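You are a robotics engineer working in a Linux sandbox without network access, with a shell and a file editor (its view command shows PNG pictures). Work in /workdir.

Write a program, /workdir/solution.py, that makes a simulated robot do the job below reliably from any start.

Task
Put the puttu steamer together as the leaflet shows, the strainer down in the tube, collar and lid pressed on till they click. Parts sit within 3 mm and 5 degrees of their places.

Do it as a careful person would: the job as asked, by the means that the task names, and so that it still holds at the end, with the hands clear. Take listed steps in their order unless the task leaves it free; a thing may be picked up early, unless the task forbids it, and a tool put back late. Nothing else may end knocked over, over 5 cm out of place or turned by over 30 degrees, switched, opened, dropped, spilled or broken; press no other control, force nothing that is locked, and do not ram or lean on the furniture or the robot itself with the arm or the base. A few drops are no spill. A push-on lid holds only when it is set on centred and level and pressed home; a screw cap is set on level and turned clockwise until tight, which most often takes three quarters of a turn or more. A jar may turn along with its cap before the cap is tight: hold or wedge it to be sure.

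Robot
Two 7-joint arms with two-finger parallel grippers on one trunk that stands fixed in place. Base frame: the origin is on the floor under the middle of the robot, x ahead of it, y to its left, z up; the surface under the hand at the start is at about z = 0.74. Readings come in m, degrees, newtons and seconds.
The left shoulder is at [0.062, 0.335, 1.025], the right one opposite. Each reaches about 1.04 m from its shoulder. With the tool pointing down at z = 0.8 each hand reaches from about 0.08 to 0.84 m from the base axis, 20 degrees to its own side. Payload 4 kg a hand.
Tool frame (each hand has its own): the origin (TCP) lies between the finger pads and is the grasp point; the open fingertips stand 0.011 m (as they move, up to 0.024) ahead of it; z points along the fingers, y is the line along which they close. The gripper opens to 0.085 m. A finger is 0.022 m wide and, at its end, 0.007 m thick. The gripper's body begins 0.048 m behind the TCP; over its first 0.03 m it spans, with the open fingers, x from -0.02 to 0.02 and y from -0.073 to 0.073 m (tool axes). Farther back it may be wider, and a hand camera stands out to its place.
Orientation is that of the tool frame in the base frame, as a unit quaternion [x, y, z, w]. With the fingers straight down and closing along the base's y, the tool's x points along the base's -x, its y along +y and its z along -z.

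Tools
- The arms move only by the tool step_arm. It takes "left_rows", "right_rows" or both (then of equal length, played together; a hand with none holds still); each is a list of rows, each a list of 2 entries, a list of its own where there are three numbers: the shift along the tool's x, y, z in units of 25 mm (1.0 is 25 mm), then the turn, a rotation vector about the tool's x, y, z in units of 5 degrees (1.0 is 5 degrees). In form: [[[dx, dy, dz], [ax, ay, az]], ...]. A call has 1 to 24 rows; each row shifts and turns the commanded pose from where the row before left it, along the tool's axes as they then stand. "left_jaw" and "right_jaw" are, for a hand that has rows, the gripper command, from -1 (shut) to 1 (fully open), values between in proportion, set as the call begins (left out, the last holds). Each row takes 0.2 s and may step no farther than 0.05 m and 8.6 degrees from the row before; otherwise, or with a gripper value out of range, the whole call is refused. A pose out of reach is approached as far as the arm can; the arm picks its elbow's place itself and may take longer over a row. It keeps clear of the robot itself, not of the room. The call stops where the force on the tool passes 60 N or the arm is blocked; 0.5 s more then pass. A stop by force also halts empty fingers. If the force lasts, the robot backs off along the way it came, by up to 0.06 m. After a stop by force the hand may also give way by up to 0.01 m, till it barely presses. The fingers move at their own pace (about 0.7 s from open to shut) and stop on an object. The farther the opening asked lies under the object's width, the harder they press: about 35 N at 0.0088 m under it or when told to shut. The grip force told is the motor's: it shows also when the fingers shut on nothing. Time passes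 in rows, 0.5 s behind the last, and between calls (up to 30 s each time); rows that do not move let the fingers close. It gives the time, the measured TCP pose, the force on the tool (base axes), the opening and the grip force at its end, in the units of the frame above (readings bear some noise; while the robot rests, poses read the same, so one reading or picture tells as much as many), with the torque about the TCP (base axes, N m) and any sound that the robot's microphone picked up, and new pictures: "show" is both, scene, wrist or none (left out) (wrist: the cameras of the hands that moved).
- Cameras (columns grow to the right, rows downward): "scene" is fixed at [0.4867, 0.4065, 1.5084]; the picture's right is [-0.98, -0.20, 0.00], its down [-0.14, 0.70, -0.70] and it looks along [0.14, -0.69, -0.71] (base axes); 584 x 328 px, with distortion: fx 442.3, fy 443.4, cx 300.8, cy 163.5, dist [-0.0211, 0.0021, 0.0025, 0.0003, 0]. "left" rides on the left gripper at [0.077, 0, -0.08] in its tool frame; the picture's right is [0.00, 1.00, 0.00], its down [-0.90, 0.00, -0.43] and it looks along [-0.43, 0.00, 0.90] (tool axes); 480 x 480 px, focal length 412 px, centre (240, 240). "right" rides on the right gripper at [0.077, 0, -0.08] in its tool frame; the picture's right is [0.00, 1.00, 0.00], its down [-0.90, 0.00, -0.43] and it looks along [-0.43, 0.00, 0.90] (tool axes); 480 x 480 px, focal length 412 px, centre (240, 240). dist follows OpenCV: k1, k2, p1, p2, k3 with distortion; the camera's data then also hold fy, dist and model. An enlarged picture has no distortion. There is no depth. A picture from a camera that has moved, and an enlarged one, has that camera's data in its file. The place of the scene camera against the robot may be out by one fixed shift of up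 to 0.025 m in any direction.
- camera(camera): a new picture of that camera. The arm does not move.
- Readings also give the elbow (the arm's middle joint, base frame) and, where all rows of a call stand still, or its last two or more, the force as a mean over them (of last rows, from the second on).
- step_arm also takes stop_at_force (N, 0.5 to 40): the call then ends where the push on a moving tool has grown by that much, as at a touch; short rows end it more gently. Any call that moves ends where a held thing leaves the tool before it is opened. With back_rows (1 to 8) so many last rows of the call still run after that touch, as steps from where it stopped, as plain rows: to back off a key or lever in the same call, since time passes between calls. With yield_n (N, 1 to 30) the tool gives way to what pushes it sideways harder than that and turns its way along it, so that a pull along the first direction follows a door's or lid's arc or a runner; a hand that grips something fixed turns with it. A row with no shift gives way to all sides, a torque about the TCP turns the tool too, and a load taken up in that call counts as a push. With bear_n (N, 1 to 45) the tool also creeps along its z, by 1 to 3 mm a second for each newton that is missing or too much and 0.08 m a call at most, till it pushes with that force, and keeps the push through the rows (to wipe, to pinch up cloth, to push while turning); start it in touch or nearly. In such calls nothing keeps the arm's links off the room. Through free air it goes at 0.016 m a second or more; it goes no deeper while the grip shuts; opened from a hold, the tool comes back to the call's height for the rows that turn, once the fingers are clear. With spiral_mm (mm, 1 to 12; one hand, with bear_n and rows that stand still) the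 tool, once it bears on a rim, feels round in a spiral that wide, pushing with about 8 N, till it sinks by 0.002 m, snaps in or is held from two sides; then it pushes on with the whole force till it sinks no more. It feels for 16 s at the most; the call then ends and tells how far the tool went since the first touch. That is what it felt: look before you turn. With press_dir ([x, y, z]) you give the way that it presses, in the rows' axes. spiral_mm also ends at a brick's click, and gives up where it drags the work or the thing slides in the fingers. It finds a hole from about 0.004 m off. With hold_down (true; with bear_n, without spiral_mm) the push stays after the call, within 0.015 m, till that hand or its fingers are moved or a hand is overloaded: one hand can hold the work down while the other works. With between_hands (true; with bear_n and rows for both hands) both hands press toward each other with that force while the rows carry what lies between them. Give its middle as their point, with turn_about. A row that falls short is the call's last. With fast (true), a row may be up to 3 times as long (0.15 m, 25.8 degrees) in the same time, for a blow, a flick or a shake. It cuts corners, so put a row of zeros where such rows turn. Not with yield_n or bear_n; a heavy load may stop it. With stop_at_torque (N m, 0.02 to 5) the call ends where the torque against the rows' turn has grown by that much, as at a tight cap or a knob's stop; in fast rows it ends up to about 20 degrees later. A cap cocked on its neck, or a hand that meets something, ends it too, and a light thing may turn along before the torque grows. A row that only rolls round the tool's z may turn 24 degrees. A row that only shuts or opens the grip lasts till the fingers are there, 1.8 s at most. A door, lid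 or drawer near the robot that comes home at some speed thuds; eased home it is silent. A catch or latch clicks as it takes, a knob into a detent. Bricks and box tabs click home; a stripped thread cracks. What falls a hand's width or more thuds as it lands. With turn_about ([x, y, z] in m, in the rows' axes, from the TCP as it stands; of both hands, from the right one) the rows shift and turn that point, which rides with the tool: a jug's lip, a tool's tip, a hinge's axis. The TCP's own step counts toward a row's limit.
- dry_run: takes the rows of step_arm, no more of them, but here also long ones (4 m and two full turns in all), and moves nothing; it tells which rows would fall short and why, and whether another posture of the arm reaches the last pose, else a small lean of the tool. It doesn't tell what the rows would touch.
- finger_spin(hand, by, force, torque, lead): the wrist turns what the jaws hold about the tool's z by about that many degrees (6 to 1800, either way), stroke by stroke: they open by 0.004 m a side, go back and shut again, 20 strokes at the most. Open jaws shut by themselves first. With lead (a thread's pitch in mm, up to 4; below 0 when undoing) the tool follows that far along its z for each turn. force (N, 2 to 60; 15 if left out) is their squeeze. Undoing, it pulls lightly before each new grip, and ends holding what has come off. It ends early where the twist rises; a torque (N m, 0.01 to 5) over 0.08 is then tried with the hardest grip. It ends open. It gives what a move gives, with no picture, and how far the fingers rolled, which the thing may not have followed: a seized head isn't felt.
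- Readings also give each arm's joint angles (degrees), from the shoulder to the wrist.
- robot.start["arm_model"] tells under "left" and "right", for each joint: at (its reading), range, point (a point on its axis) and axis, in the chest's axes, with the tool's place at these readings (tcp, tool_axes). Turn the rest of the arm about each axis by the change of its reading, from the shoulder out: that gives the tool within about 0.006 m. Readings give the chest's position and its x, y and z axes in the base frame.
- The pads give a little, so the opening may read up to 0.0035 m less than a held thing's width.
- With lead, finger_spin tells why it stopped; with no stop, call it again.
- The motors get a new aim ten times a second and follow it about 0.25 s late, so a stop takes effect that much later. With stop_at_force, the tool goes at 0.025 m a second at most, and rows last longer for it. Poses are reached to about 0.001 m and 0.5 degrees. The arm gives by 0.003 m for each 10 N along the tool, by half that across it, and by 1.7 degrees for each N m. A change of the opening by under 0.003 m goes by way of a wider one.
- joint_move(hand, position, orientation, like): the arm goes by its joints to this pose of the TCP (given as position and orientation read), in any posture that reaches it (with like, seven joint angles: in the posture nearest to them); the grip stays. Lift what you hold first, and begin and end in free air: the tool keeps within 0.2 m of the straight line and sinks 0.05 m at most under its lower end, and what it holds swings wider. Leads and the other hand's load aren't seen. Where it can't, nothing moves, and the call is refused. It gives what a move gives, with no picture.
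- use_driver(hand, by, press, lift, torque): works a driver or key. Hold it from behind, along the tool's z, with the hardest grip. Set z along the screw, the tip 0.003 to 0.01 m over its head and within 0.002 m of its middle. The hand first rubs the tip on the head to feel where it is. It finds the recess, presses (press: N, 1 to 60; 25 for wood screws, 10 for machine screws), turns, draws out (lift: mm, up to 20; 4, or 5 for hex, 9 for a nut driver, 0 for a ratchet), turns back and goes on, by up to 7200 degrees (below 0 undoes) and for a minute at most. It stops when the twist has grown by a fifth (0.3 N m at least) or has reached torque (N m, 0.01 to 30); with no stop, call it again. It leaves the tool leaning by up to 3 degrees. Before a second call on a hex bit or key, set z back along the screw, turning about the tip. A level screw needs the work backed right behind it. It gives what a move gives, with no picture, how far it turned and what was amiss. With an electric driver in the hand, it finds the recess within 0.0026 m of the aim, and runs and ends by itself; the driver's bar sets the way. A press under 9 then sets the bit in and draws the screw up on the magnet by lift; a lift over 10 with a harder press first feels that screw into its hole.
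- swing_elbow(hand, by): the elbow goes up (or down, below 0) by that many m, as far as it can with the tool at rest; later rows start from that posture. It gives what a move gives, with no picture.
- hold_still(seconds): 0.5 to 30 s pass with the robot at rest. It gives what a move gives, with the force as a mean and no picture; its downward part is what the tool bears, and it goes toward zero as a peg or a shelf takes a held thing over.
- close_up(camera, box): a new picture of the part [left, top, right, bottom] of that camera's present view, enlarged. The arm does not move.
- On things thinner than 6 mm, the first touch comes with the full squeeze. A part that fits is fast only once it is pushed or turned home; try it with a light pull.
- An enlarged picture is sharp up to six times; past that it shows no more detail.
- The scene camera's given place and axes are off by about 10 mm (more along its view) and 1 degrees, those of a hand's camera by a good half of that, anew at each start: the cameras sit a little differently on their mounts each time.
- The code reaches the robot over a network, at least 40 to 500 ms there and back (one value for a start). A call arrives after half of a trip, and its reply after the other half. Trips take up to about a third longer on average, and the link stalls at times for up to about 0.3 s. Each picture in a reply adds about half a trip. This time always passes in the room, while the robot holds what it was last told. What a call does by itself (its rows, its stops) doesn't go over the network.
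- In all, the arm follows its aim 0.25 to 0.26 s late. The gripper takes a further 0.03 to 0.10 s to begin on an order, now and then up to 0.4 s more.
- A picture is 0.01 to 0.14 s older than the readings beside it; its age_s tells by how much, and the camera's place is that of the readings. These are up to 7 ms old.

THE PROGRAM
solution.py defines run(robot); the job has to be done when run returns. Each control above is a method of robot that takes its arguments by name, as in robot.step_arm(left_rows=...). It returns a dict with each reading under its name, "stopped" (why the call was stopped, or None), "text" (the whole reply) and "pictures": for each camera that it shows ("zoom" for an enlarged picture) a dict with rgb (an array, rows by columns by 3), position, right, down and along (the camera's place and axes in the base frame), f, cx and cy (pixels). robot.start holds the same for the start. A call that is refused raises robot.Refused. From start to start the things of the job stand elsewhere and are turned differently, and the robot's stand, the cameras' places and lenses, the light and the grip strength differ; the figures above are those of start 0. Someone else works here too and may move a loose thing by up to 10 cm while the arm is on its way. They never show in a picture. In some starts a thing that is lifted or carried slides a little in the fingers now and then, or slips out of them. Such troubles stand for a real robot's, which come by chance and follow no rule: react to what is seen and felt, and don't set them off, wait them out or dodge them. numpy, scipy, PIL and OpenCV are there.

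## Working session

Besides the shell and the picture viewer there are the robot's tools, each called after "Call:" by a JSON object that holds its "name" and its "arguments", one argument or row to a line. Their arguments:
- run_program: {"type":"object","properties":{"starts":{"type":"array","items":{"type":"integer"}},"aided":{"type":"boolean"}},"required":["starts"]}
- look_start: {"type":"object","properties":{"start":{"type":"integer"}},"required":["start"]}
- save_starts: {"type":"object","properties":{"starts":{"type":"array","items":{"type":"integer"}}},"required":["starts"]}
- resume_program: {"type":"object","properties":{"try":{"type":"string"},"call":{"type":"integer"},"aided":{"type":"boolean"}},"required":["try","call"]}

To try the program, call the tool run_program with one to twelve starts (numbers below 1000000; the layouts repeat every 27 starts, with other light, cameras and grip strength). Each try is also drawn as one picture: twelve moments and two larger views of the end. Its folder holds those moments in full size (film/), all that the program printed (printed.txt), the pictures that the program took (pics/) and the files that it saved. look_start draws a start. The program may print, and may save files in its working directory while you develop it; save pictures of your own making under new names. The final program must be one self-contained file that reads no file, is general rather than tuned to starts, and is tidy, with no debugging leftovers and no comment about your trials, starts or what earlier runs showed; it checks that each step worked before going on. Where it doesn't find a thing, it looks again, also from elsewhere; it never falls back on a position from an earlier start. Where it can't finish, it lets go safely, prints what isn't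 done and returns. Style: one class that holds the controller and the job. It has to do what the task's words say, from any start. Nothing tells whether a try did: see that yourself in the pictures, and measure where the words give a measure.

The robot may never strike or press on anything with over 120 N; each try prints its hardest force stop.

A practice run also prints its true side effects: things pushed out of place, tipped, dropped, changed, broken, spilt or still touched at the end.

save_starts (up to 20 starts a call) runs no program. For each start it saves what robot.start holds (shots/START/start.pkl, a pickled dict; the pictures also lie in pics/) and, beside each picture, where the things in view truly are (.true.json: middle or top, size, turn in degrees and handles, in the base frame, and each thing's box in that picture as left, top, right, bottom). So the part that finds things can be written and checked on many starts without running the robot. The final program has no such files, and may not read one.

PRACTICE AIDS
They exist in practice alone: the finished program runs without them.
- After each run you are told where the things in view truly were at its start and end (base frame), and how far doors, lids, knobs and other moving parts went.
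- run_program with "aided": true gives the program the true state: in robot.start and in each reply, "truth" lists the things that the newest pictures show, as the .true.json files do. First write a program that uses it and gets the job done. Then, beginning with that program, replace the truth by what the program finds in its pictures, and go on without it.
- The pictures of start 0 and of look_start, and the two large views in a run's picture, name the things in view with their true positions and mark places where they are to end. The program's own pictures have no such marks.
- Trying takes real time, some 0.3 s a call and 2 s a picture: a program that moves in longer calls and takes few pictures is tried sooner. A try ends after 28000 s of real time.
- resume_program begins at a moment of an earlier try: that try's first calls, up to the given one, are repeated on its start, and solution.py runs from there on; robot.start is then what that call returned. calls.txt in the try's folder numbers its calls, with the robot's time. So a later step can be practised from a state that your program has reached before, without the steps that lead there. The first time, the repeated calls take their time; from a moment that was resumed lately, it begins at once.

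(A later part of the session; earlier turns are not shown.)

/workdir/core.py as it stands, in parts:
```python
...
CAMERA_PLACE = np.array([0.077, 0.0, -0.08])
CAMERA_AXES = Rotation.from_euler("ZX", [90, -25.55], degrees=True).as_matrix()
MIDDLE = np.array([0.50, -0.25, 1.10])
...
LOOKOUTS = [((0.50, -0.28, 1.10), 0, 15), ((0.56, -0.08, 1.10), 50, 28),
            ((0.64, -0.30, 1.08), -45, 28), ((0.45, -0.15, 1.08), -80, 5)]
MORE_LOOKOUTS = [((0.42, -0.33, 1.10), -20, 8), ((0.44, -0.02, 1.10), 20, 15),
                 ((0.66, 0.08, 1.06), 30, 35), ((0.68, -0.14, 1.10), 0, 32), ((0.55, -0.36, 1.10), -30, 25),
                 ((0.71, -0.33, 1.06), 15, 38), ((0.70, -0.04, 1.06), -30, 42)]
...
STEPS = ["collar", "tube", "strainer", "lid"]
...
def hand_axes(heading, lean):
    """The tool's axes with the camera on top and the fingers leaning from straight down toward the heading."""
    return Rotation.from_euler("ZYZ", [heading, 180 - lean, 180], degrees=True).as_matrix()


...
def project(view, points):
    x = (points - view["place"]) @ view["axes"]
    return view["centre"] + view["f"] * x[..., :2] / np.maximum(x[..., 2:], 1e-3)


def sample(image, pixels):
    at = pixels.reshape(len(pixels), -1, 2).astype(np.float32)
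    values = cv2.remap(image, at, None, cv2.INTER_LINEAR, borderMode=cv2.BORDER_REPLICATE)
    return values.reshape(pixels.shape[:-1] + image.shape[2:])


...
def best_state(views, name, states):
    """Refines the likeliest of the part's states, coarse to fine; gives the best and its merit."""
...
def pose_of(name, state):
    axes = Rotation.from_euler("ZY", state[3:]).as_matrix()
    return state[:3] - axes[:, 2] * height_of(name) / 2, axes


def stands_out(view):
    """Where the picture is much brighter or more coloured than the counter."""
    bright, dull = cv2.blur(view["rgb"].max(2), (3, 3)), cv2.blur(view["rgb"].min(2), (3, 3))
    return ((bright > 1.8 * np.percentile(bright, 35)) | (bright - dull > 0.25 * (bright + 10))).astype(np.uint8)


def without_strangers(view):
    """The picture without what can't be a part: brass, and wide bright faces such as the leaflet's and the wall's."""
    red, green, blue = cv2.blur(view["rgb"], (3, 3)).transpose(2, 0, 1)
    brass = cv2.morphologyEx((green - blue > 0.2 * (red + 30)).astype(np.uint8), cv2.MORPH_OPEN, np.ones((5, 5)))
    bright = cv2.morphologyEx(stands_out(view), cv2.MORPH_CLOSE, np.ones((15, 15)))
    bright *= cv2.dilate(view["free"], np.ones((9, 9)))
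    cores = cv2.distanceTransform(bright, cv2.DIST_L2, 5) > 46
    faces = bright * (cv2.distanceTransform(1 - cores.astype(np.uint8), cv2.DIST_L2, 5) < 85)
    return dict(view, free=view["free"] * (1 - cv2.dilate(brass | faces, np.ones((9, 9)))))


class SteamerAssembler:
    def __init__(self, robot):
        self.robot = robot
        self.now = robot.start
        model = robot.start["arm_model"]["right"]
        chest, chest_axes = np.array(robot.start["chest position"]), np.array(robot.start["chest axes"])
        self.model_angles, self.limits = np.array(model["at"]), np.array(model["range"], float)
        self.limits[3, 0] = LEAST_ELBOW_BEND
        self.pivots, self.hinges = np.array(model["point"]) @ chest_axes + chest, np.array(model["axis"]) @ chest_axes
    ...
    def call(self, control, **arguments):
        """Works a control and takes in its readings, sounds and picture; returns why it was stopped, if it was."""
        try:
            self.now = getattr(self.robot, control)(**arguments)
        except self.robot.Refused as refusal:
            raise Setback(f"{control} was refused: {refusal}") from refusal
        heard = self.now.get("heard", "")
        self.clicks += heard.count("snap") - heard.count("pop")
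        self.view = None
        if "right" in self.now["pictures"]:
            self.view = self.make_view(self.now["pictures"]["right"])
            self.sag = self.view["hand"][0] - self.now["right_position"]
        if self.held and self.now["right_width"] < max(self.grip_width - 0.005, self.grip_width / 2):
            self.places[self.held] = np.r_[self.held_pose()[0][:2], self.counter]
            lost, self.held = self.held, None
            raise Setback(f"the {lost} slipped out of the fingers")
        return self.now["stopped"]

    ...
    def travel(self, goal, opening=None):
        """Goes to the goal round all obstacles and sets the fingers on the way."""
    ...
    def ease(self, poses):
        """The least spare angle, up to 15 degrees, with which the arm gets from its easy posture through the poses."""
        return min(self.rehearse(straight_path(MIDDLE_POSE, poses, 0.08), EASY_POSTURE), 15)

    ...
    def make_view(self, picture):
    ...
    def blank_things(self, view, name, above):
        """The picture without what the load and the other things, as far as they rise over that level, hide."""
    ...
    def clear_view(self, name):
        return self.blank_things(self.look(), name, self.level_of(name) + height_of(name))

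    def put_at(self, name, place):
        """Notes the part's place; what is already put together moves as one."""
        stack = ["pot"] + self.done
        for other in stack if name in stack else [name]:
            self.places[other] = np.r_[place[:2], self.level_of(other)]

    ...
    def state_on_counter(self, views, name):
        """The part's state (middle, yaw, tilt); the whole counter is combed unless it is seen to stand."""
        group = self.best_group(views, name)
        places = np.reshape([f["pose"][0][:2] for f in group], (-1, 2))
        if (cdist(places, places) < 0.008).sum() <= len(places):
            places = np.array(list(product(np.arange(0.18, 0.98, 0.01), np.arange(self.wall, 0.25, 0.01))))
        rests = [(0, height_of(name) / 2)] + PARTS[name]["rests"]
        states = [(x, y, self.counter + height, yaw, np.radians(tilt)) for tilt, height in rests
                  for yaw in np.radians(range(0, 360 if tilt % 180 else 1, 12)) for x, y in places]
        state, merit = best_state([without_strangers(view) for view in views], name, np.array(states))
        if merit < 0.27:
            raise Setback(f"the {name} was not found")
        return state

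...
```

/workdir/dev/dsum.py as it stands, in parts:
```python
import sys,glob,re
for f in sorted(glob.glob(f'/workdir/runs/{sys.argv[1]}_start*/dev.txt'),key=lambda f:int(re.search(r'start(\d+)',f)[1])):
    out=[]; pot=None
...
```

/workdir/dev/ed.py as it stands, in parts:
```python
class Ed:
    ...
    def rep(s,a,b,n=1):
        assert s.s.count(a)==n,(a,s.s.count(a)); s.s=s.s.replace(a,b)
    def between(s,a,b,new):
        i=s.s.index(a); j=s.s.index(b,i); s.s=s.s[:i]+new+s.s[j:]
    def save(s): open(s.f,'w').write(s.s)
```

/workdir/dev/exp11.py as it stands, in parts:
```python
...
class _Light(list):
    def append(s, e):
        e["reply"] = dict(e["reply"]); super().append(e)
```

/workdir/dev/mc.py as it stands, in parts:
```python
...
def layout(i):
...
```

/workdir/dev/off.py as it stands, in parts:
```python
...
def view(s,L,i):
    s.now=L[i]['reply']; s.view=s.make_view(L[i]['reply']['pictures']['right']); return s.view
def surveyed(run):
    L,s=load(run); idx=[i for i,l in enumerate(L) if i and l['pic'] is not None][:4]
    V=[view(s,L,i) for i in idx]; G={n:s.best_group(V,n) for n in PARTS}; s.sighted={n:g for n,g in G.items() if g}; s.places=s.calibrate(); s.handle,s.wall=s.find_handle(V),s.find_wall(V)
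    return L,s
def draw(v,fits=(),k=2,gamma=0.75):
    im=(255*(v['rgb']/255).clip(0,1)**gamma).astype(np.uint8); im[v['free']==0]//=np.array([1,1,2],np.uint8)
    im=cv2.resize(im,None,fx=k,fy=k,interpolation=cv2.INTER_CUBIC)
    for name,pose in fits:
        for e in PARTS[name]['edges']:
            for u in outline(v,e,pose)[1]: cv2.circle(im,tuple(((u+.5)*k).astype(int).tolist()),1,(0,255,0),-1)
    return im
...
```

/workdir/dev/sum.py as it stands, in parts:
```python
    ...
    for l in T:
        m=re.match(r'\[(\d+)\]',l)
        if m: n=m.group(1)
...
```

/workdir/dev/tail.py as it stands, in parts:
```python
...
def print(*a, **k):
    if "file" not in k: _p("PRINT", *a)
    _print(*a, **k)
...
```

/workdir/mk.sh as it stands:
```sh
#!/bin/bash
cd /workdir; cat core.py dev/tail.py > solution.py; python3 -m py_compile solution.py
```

View /workdir/dev/v.png

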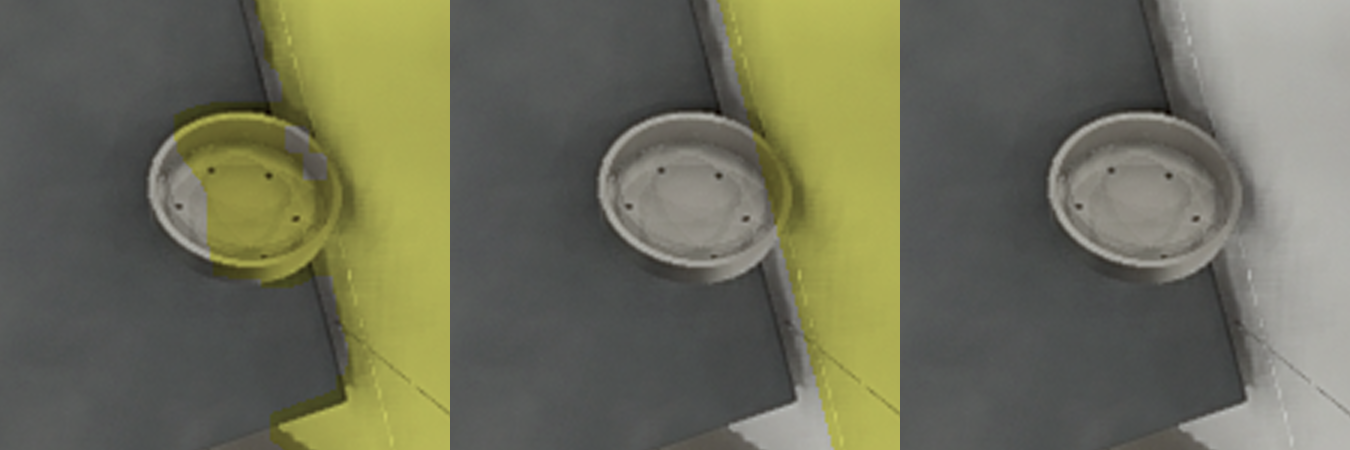

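```bash
cd /workdir/dev && cp ../core.py core_v043.py && cat ed.py && cat > e60.py <<'EOF'
from ed import Ed
e=Ed()
e.between('def without_strangers(view):','class SteamerAssembler:','''def wide_faces(mask):
    cores = cv2.distanceTransform(mask, cv2.DIST_L2, 5) > 46
    return mask * (cv2.distanceTransform(1 - cores.astype(np.uint8), cv2.DIST_L2, 5) < 85)


def without_strangers(view, wall_foot):
    """The picture without what can't be a part: brass, and wide bright faces such as the leaflet's and the wall's.

    The wall is judged apart, so that a part which touches it is not taken for a piece of it.
    """
    red, green, blue = cv2.blur(view["rgb"], (3, 3)).transpose(2, 0, 1)
    brass = cv2.morphologyEx((green - blue > 0.2 * (red + 30)).astype(np.uint8), cv2.MORPH_OPEN, np.ones((5, 5)))
    bright = cv2.morphologyEx(stands_out(view), cv2.MORPH_CLOSE, np.ones((15, 15)))
    bright *= cv2.dilate(view["free"], np.ones((9, 9)))
    normal = np.cross((1, 0, 0), wall_foot - view["place"]) @ view["axes"]
    on_wall = (np.indices(bright.shape).T - view["centre"]) @ normal[:2] + view["f"] * normal[2] < 0
    faces = wide_faces(bright * on_wall) | wide_faces(bright * ~on_wall)
    return dict(view, free=view["free"] * (1 - cv2.dilate(brass | faces, np.ones((9, 9)))))


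''')
e.rep('''        state, merit = best_state([without_strangers(view) for view in views], name, np.array(states))
''','''        views = [without_strangers(view, (0, self.wall, self.counter)) for view in views]
        state, merit = best_state(views, name, np.array(states))
''')
e.save()
EOF
python3 e60.py; sed -n '/^def wide_faces/,/^class Steam/p' ../core.py
cat > t52.py <<'EOF'
from mc import *
def fake(s,pos,h,l):
    A=hand_axes(h,l); C=A@CAMERA_AXES
    s.now['right_width']=.085
    return s.make_view(dict(rgb=np.full((480,480,3),80),right=C[:,0],down=C[:,1],along=C[:,2],position=np.array(pos)+A@CAMERA_PLACE,f=412,cx=240,cy=240))
def cover(s,looks):
    xs,ys=np.arange(.96,.24,-.04),np.arange(.2,s.wall,-.03); P=np.dstack([*np.meshgrid(xs,ys,indexing='ij'),np.full((len(xs),len(ys)),.76)]); c=0
    for (x,y,z),h,l in looks:
        v=s.blank_things(fake(s,(x,y,max(z,1.06)),h,l),'lid',.74); v['free']=cv2.erode(v['free'],np.ones((31,31)))
        c=c+(sample(v['free'],project(v,P))>0)
    return [f'{x:.2f} '+''.join(str(min(k,9)) if k else '.' for k in r) for x,r in zip(xs,c)]
NEW=eval(sys.argv[1])
cols=[]
for i in (12,2,8):
    s=layout(i); s.done=STEPS[:3]; s.put_at('pot',s.places['pot']); s.places.pop('lid')
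    print(i,s.places['pot'],s.wall,[round(s.ease([(np.array(p),hand_axes(h,l))])) for p,h,l in LOOKOUTS+MORE_LOOKOUTS+NEW])
    cols+=[cover(s,LOOKOUTS+MORE_LOOKOUTS),cover(s,LOOKOUTS+MORE_LOOKOUTS+NEW)]
for r in zip(*cols): print(r[0],*[x[5:] for x in r[1:]],sep=' | ')
EOF
OMP_NUM_THREADS=1 timeout 300 python3 t52.py "[((0.40,-0.37,1.08),-60,15)]"
```

```text
class Ed:
    def __init__(s,f='/workdir/core.py'): s.f=f; s.s=open(f).read()
    def rep(s,a,b,n=1):
        assert s.s.count(a)==n,(a,s.s.count(a)); s.s=s.s.replace(a,b)
    def between(s,a,b,new):
        i=s.s.index(a); j=s.s.index(b,i); s.s=s.s[:i]+new+s.s[j:]
    def save(s): open(s.f,'w').write(s.s)
def wide_faces(mask):
    cores = cv2.distanceTransform(mask, cv2.DIST_L2, 5) > 46
    return mask * (cv2.distanceTransform(1 - cores.astype(np.uint8), cv2.DIST_L2, 5) < 85)


def without_strangers(view, wall_foot):
    """The picture without what can't be a part: brass, and wide bright faces such as the leaflet's and the wall's.

    The wall is judged apart, so that a part which touches it is not taken for a piece of it.
    """
    red, green, blue = cv2.blur(view["rgb"], (3, 3)).transpose(2, 0, 1)
    brass = cv2.morphologyEx((green - blue > 0.2 * (red + 30)).astype(np.uint8), cv2.MORPH_OPEN, np.ones((5, 5)))
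    bright = cv2.morphologyEx(stands_out(view), cv2.MORPH_CLOSE, np.ones((15, 15)))
    bright *= cv2.dilate(view["free"], np.ones((9, 9)))
    normal = np.cross((1, 0, 0), wall_foot - view["place"]) @ view["axes"]
    on_wall = (np.indices(bright.shape).T - view["centre"]) @ normal[:2] + view["f"] * normal[2] < 0
    faces = wide_faces(bright * on_wall) | wide_faces(bright * ~on_wall)
    return dict(view, free=view["free"] * (1 - cv2.dilate(brass | faces, np.ones((9, 9)))))


class SteamerAssembler:
12 [ 0.58 -0.18  0.74] -0.48799999999999993 [15, 15, 15, 15, 15, 15, 15, 15, 15, 13, 15, 13]
2 [ 0.6  -0.24  0.74] -0.5379999999999999 [15, 15, 15, 15, 15, 15, 15, 15, 15, 15, 15, 15]
8 [ 0.62 -0.3   0.74] -0.588 [15, 15, 15, 15, 15, 15, 15, 15, 15, 15, 15, 15]
0.96 11123334333333333444211 | 11123334333333333444211 | 111233343333333334442111. | 111233343333333334442111. | 111233343333333334442111... | 111233343333333334442111...
0.92 11123334333333334444322 | 11123334333333334444322 | 111233343333333344443221. | 111233343333333344443221. | 111233343333333344443221... | 111233343333333344443221...
0.88 11123344543333445544332 | 11123344543333445544332 | 111233445433334455443321. | 111233445433334455443321. | 111233445433334455443321... | 111233445433334455443321...
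0.84 11112444454334445555322 | 11112444454334445555322 | 1111244445433444555532221 | 1111244445433444555532221 | 1111244445433444555532221.. | 1111244445433444555532221..
0.80 11113344454454445555333 | 11113344454454445555333 | 1111334445445445544533311 | 1111334445445445544533311 | 111133444544544555541.311.. | 111133444544544555541.311..
0.76 11123444334445421344332 | 11123444334445421344332 | 1112344433444555521233222 | 1112344433444555521233222 | 11123444334445555541.122211 | 11123444334445555541.122211
0.72 12224444334446311344332 | 12224444334446311344332 | 122244443344466531.333222 | 122244443344466531.333222 | 1222444433444554441.1322222 | 1222444433444554441.1322222
0.68 222233344334211.4444444 | 222233344334211.4444444 | 2222333444445.....4444432 | 2222333444445.....4444432 | 222233344445533.....3443222 | 222233344445533.....3443222
0.64 22222236664.....4444444 | 22222236664.....4445554 | 222222366766......4444432 | 222222366766......4555432 | 22222236676765......4443222 | 22222236676765......5543222
0.60 1222334455......2433333 | 1222334455......2544444 | 122233445674......2333332 | 122233445674......3444432 | 12223344567667......2333222 | 12223344567667......3443222
0.56 2233344444......2444333 | 2233344444......2555444 | 223334444555......4433332 | 223334444555......5544442 | 223334444555763.....3333211 | 223334444555773.....4444211
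0.52 33444333343.....4443344 | 33444333343.....5554455 | 3344433334455....44334431 | 3344433334455....55445541 | 334443333445566532333443111 | 334443333445567632444554111
0.48 33333333344566774433334 | 33333333344566785544445 | 3333333334456677443333432 | 3333333334456678554444543 | 333333333445667634333343221 | 333333333445667745444454321
0.44 22333333445566655333333 | 22333333445567766444444 | 2233333344556665533333323 | 2233333344556776644444434 | 22333333445566655333333232. | 22333333445567766444444343.
0.40 22223322244454444333311 | 22223322255565555444422 | 2222332224445444433331111 | 2222332225556555544442222 | 22223322244454444333311111. | 222233222555655554444222221
0.36 22222222223444334333311 | 22222222234555445444422 | 2222222222344433433331111 | 2222222223455544544442222 | 22222222223444334333311111. | 222222222345554454444222221
0.32 12222222222244333223311 | 12222222223355444334422 | 1222222222224433322331111 | 1222222222335544433442222 | 1222222222224433322331111.. | 122222222233554443344222211
0.28 12111222222344433222211 | 12111222222455544333322 | 1211122222234443322221111 | 1211122222245554433332222 | 1211122222234443322221111.. | 121112222224555443333222211
```

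```bash
cd /workdir/dev && cat > e61.py <<'EOF'
from ed import Ed
e=Ed()
e.rep('(np.indices(bright.shape).T - view["centre"])','(np.indices(bright.shape[::-1]).T - view["centre"])')
e.rep('MORE_LOOKOUTS = [((0.42, -0.33, 1.10), -20, 8), ((0.44, -0.02, 1.10), 20, 15),','MORE_LOOKOUTS = [((0.40, -0.36, 1.08), -60, 18), ((0.42, -0.33, 1.10), -20, 8), ((0.44, -0.02, 1.10), 20, 15),')
e.save()
EOF
python3 e61.py
cat > t55.py <<'EOF'
# replay every logged counter search offline with the present code and compare with the truth
from off import *
import glob,re,time
runs=sys.argv[1:]
for d in sorted(sum([glob.glob(f'/workdir/runs/{r}_start*') for r in runs],[])):
    run=d.split('/')[-1]
    try: T=open(d+'/dev.txt').read().split('\n')
    except FileNotFoundError: continue
    ev=[];n=0
    for l in T:
        m=re.match(r'\[(\d+)\]',l)
        if m: n=int(m.group(1))
        w=l.split()
        if w[:1]==['best_state'] and int(w[2])>3: ev.append((n,w[1],int(w[2]),float(w[-1]),l))
    if not ev: continue
    try: L,s=surveyed(run)
    except Exception as e: print(run,'skip',e); continue
    base=dict(s.places)
    for n,name,cnt,merit,l in ev[:3]:
        idx=[i for i,x in enumerate(L) if i and i<=n and x['pic'] is not None][-cnt:]
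        tr=None
        for x in L[n:n+1]: tr=x['truth'].get(name)
        if tr is None: continue
        s.places=dict(base); s.done=STEPS[:STEPS.index(name)]
        c=L[n]['truth']['pot']; pot=np.array(c['centre'])-Rotation.from_euler('z',c['yaw'],degrees=True).apply([0.018,0.0385,0])
        s.put_at('pot',pot)
        for o in STEPS[STEPS.index(name)+1:]:
            if o in L[n]['truth']: s.put_at(o,np.array(L[n]['truth'][o]['centre']))
        s.places.pop(name,None)
        V=[]
        for i in idx: view(s,L,i); V.append(s.blank_things(s.clear_view(name),name,s.counter))
        got=[]
        b0=core.best_state
        def spy(*a):
            r=b0(*a); got.append(r); return r
        core.best_state=spy
        try: s.state_on_counter(V,name)
        except Setback: pass
        core.best_state=b0
        st,m=got[0]
        print(run,n,name,'true',tr['centre'],tr['tilt'],'old',merit,'new',round(m,2),'err',np.round(np.linalg.norm(st[:3]-tr['centre'])*1000),'tilt',round(np.degrees(st[4])),flush=True)
EOF
(OMP_NUM_THREADS=1 timeout 560 python3 t55.py 042 > /tmp/a.txt 2>&1 &) ; OMP_NUM_THREADS=1 timeout 560 python3 t55.py 041 040 039 038 > /tmp/b.txt 2>&1; sleep 5; cat /tmp/a.txt /tmp/b.txt
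```

```text
042_start10 88 strainer true [0.49, -0.081, 0.756] 99 old 0.53 new 0.52 err 2.0 tilt 99
042_start10 154 lid true [0.421, -0.221, 0.76] 133 old 0.52 new 0.52 err 1.0 tilt 133
042_start10 206 lid true [0.571, -0.397, 0.759] 0 old 0.73 new 0.73 err 1.0 tilt 0
042_start11 74 tube true [0.406, -0.005, 0.817] 0 old 0.49 new 0.51 err 2.0 tilt 0
042_start11 124 strainer true [0.617, 0.063, 0.756] 99 old 0.49 new 0.48 err 1.0 tilt 99
042_start11 156 strainer true [0.617, 0.064, 0.756] 99 old 0.49 new 0.48 err 1.0 tilt 99
042_start12 103 lid true [0.446, -0.137, 0.759] 180 old 0.79 new 0.79 err 1.0 tilt 180
042_start12 144 lid true [0.445, 0.003, 0.76] 132 old 0.58 new 0.58 err 2.0 tilt 133
042_start12 201 lid true [0.321, -0.463, 0.76] 132 old 0.23 new 0.32 err 4.0 tilt 133
042_start13 62 collar true [0.372, -0.186, 0.752] 0 old 0.71 new 0.71 err 1.0 tilt 0
042_start13 127 strainer true [0.419, 0.036, 0.756] 99 old 0.59 new 0.59 err 1.0 tilt 99
042_start13 197 lid true [0.506, -0.307, 0.76] 133 old 0.48 new 0.48 err 2.0 tilt 133
042_start15 64 collar true [0.616, -0.461, 0.752] 0 old 0.59 new 0.63 err 2.0 tilt 0
042_start15 131 strainer true [0.359, -0.318, 0.756] 99 old 0.56 new 0.55 err 1.0 tilt 99
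042_start15 169 strainer true [0.395, 0.049, 0.756] 99 old 0.54 new 0.52 err 1.0 tilt 99
042_start16 84 strainer true [0.666, -0.105, 0.756] 99 old 0.52 new 0.51 err 1.0 tilt 99
042_start16 115 strainer true [0.668, -0.099, 0.756] 99 old 0.51 new 0.5 err 2.0 tilt 99
042_start16 179 lid true [0.471, -0.417, 0.759] 0 old 0.8 new 0.79 err 1.0 tilt 0
042_start2 61 collar true [0.48, -0.435, 0.752] 0 old 0.66 new 0.66 err 3.0 tilt 0
040_start130 19 lid true [0.74, -0.286, 0.76] 132 old 0.46 new 0.44 err 5.0 tilt 133
040_start130 45 lid true [0.716, -0.372, 0.76] 133 old 0.57 new 0.49 err 5.0 tilt 133
040_start130 77 lid true [0.448, -0.292, 0.76] 132 old 0.48 new 0.36 err 6.0 tilt 133
041_start1 55 collar true [0.417, -0.206, 0.752] 180 old 0.67 new 0.67 err 1.0 tilt 180
041_start1 84 collar true [0.428, -0.206, 0.752] 180 old 0.68 new 0.68 err 1.0 tilt 180
041_start1 114 collar true [0.479, -0.264, 0.752] 180 old 0.77 new 0.77 err 1.0 tilt 180
041_start2 141 strainer true [0.497, 0.008, 0.756] 99 old 0.55 new 0.55 err 1.0 tilt 99
041_start2 186 strainer true [0.497, -0.458, 0.756] 99 old 0.33 new 0.36 err 1.0 tilt 99
041_start2 218 strainer true [0.402, 0.057, 0.756] 99 old 0.56 new 0.56 err 2.0 tilt 99
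041_start22 73 tube true [0.517, -0.263, 0.769] 90 old 0.43 new 0.43 err 1.0 tilt 90
041_start22 145 lid true [0.896, -0.054, 0.76] 132 old 0.23 new 0.61 err 2.0 tilt 133
041_start22 166 lid true [0.896, -0.054, 0.76] 132 old 0.24 new 0.59 err 2.0 tilt 133
041_start4 74 tube true [0.778, 0.006, 0.769] 90 old 0.46 new 0.46 err 1.0 tilt 90
041_start4 143 lid true [0.725, -0.364, 0.759] 0 old 0.81 new 0.8 err 1.0 tilt 0
041_start4 174 lid true [0.479, -0.307, 0.019] 0 old 0.25 new 0.33 err 894.0 tilt 133
041_start5 56 collar true [0.454, -0.159, 0.752] 180 old 0.78 new 0.78 err 1.0 tilt 180
041_start5 137 strainer true [0.332, -0.247, 0.756] 99 old 0.56 new 0.56 err 2.0 tilt 99
041_start5 169 strainer true [0.394, 0.055, 0.756] 99 old 0.53 new 0.53 err 0.0 tilt 99
041_start7 53 collar true [0.514, -0.304, 0.752] 180 old 0.74 new 0.74 err 2.0 tilt 180
041_start7 192 strainer true [0.367, -0.236, 0.016] 99 old 0.25 new 0.25 err 801.0 tilt 99
041_start7 213 strainer true [0.367, -0.236, 0.016] 99 old 0.26 new 0.26 err 801.0 tilt 99
```

```bash
cd /workdir/dev && cat > t56.py <<'EOF'
from off import *
L,s=surveyed('041_start4'); n=174; name='lid'
idx=[i for i,x in enumerate(L) if i and i<=n and x['pic'] is not None][-9:]
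s.done=STEPS[:3]; c=L[n]['truth']['pot']; s.put_at('pot',np.array(c['centre'])-Rotation.from_euler('z',c['yaw'],degrees=True).apply([0.018,0.0385,0])); s.places.pop('lid')
V=[]
for i in idx: view(s,L,i); V.append(s.blank_things(s.clear_view(name),name,s.counter))
st=s.state_on_counter(V,name); print(st,s.wall)
W=[without_strangers(v,(0,s.wall,s.counter)) for v in V]
save([draw(v,[(name,pose_of(name,st))],k=1)[::3,::3].repeat(2,0).repeat(2,1) for v in W],5)
for v in V: print(project(v,st[None,:3]))
EOF
OMP_NUM_THREADS=1 timeout 300 python3 t56.py
```

```text
[ 0.91 -0.06  0.76  5.17  2.32] -0.4880000000000001
[[ -13.88 -251.71]]
[[471.43  64.08]]
[[-114.2   266.73]]
[[-248.82  171.06]]
[[-315.54 -309.56]]
[[ 463.37 -273.66]]
[[476.1  176.41]]
[[165.38 103.28]]
[[-175.59  116.9 ]]
```

View /workdir/dev/v.png

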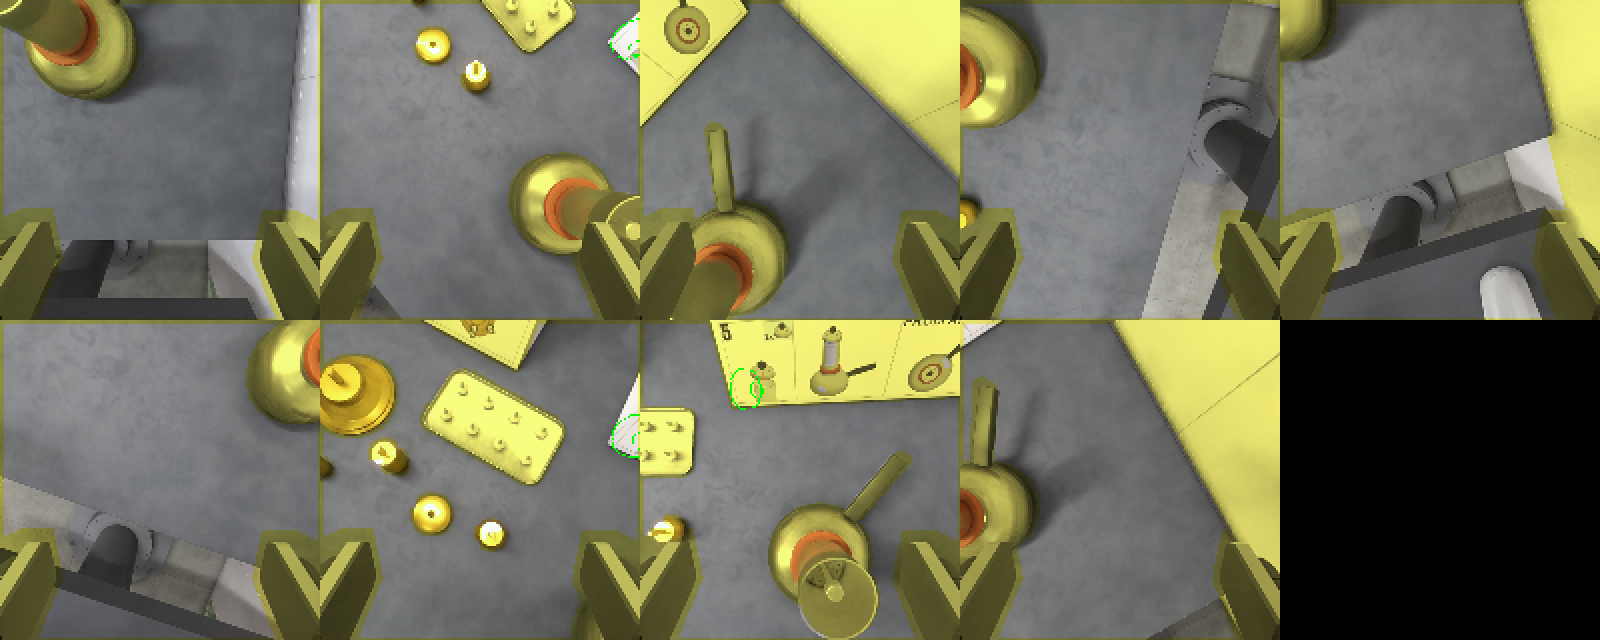

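```bash
cd /workdir && grep -h -B1 "was not found" runs/042_start*/dev.txt | grep best_state | cut -c1-120; cat dev/dsum.py; cat dev/exp9.py | head -40; cat mkx.sh
```

```text
     best_state lid 11 189440 [ 805.  -431.1  759.1] [288. 133.] 0.23
     best_state lid 11 189440 [721.9  62.  758.6] [  0. 180.] 0.23
     best_state lid 11 189440 [585.   57.6 759.4] [  9.7 133. ] 0.23
     best_state lid 11 189440 [585.   57.6 759.4] [ 11.2 133. ] 0.23
     best_state strainer 11 195920 [624.4  13.4 800. ] [0. 0.] 0.25
     best_state strainer 11 195920 [ 386.2 -536.   755. ] [355.5  99. ] 0.26
     best_state strainer 11 183520 [ 653.8 -485.4  755.8] [183.7  99. ] 0.26
     best_state strainer 11 183520 [ 652.5 -486.   755.8] [185.3  99. ] 0.26
import sys,glob,re
for f in sorted(glob.glob(f'/workdir/runs/{sys.argv[1]}_start*/dev.txt'),key=lambda f:int(re.search(r'start(\d+)',f)[1])):
    out=[]; pot=None
    for l in open(f):
        l=l.strip(); n=lambda t:[float(x) for x in re.findall(r'-?\d+\.?\d*',t)]
        if l.startswith('DROP'):
            v=n(l); pot=v[3:5]; out.append(f'\n   {l.split()[1]} from {v[0]-pot[0]:.0f},{v[1]-pot[1]:.0f},{v[2]:.0f}:')
        elif l.startswith('search_counter') and pot:
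            v=n(l.split('foot')[1]); e=max(map(abs,v[4:7])) if len(v)>7 else -1
            out.append(f'[{v[0]-pot[0]:.0f},{v[1]-pot[1]:.0f} t{v[3]:.0f}'+(f' ERR{e:.0f} tt{v[7]:.0f}' if e>5 else ' ?' if e<0 else '')+']')
        elif l.startswith('plan_drag'): out.append('DRAG'+('-none' if 'None' in l else ''))
        elif l.startswith('PRINT') and 'slipped' not in l: out.append('!'+l[6:60])
        elif l.startswith('PRINT'): out.append('s')
        elif 'leant' in l: out.append('LEANT')
        elif l.startswith('press_on'): out.append('p')
        elif l.startswith('holds_fast'): out.append('hf')
        elif l.startswith('search_steamer'): out.append('steamer?')
        elif l.startswith('Traceback'): out.append('TRACE')
    print(f.split('/')[-2],' '.join(out))
_take0, _put = SteamerAssembler.take, set()
def _take(s, name):
    if name in ("strainer", "lid") and name not in _put:
        _put.add(name)
        w = PARTS[name]["across"][0]; op = min(w + 0.024, FULL_OPENING); src = s.places[name]
        x = s.places["pot"][0] + (0.104 if name == "lid" else -0.13)
        target = np.array([x, s.wall - 0.012 + max(PARTS[name]["body"])[0] + 0.007, s.counter])
        g, b = s.plan_lift(name, (target, LEVEL), op)
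        Rs = [turn(np.radians(h) * UP) for h in range(0, 360, 15)]
        c = s.safest_grasp(name, (src, LEVEL), op, [(0, (src + R @ (g[0] - target), R @ g[1]), k) for R in Rs for k in (UP, -(R @ g[1])[:, 2])])
        if c:
            g0, b0 = c
            s.travel((g0[0] + 0.085 * b0, g0[1]), op)
            if not s.move(g0, step=0.005, stop_at_force=3) and s.grip(name, (src, LEVEL), w, 0.7 * w):
                s.shift(0.07 * b0, step=0.01)
                s.travel((g[0] + 0.05 * b, g[1])); s.move((g[0] - 0.002 * UP, g[1]), step=0.004, stop_at_force=2)
                s.held = None; s.set_fingers(op); s.shift(0.085 * b, step=0.015)
                _p("DROP at wall", name, target * 1000); s.places.pop(name)
            else: s.shift(0.085 * b0)
    return _take0(s, name)
SteamerAssembler.take = _take
#!/bin/bash
cd /workdir; python3 - "$1" <<'EOT'
import sys
open('solution.py','w').write(open('core.py').read()+open('dev/tail.py').read().replace('#EXTRA#',open(sys.argv[1]).read()))
EOT
python3 -m py_compile solution.py
```

```bash
cd /workdir/dev && cat > e62.py <<'EOF'
from ed import Ed
e=Ed()
e.rep('''        if self.places:
            self.travel((MIDDLE + 0.08''','''        if self.handle is not None:
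            self.travel((MIDDLE + 0.08''')
e.save()
EOF
python3 e62.py; cd ..; grep -rh -o -E ".{0,120}leant.{0,160}" runs/0[3-4]*/dev.txt runs/033_start130/*.txt | head -5; ls runs/033_start130; cat runs/033_start130/printed.txt; grep -n -i "wall" runs/033_start130/calls.txt | head; awk 'length>120' core.py | wc -l
```

```text
): the arm was blocked (upper arm on something outside); the commanded pose is now the measured one the right upper arm leant on something, up to 29 N
[185] t=407.8  rows=4 p=[ 446.6 -301.3  907.6] F=[-0.1 -0.1  0.4] w=44.9  the right upper arm leant on something, up to 55 N hardest press of base, trunk or arm so far: 54 N
): the arm was blocked (upper arm on something outside); the commanded pose is now the measured one the right upper arm leant on something, up to 75 N hardest press of base, trunk or arm so far: 74 N
calls.txt
film
film.png
pics
printed.txt
solution.py
the strainer slipped out of the fingers
the arm was stopped in row 2 (right hand): the arm was blocked (upper arm on something outside); the commanded pose is now the measured one
the arm was stopped in row 2 (right hand): the arm was blocked (upper arm on something outside); the commanded pose is now the measured one
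the arm was stopped in row 2 (right hand): the arm was blocked (upper arm on something outside); the commanded pose is now the measured one
the arm was stopped in row 2 (right hand): the arm was blocked (upper arm on something outside); the commanded pose is now the measured one
the arm was stopped in row 2 (right hand): the arm was blocked (upper arm on something outside); the commanded pose is now the measured one
0
```

```bash
cd /workdir && ./mk.sh
```

```text
(no output)
```

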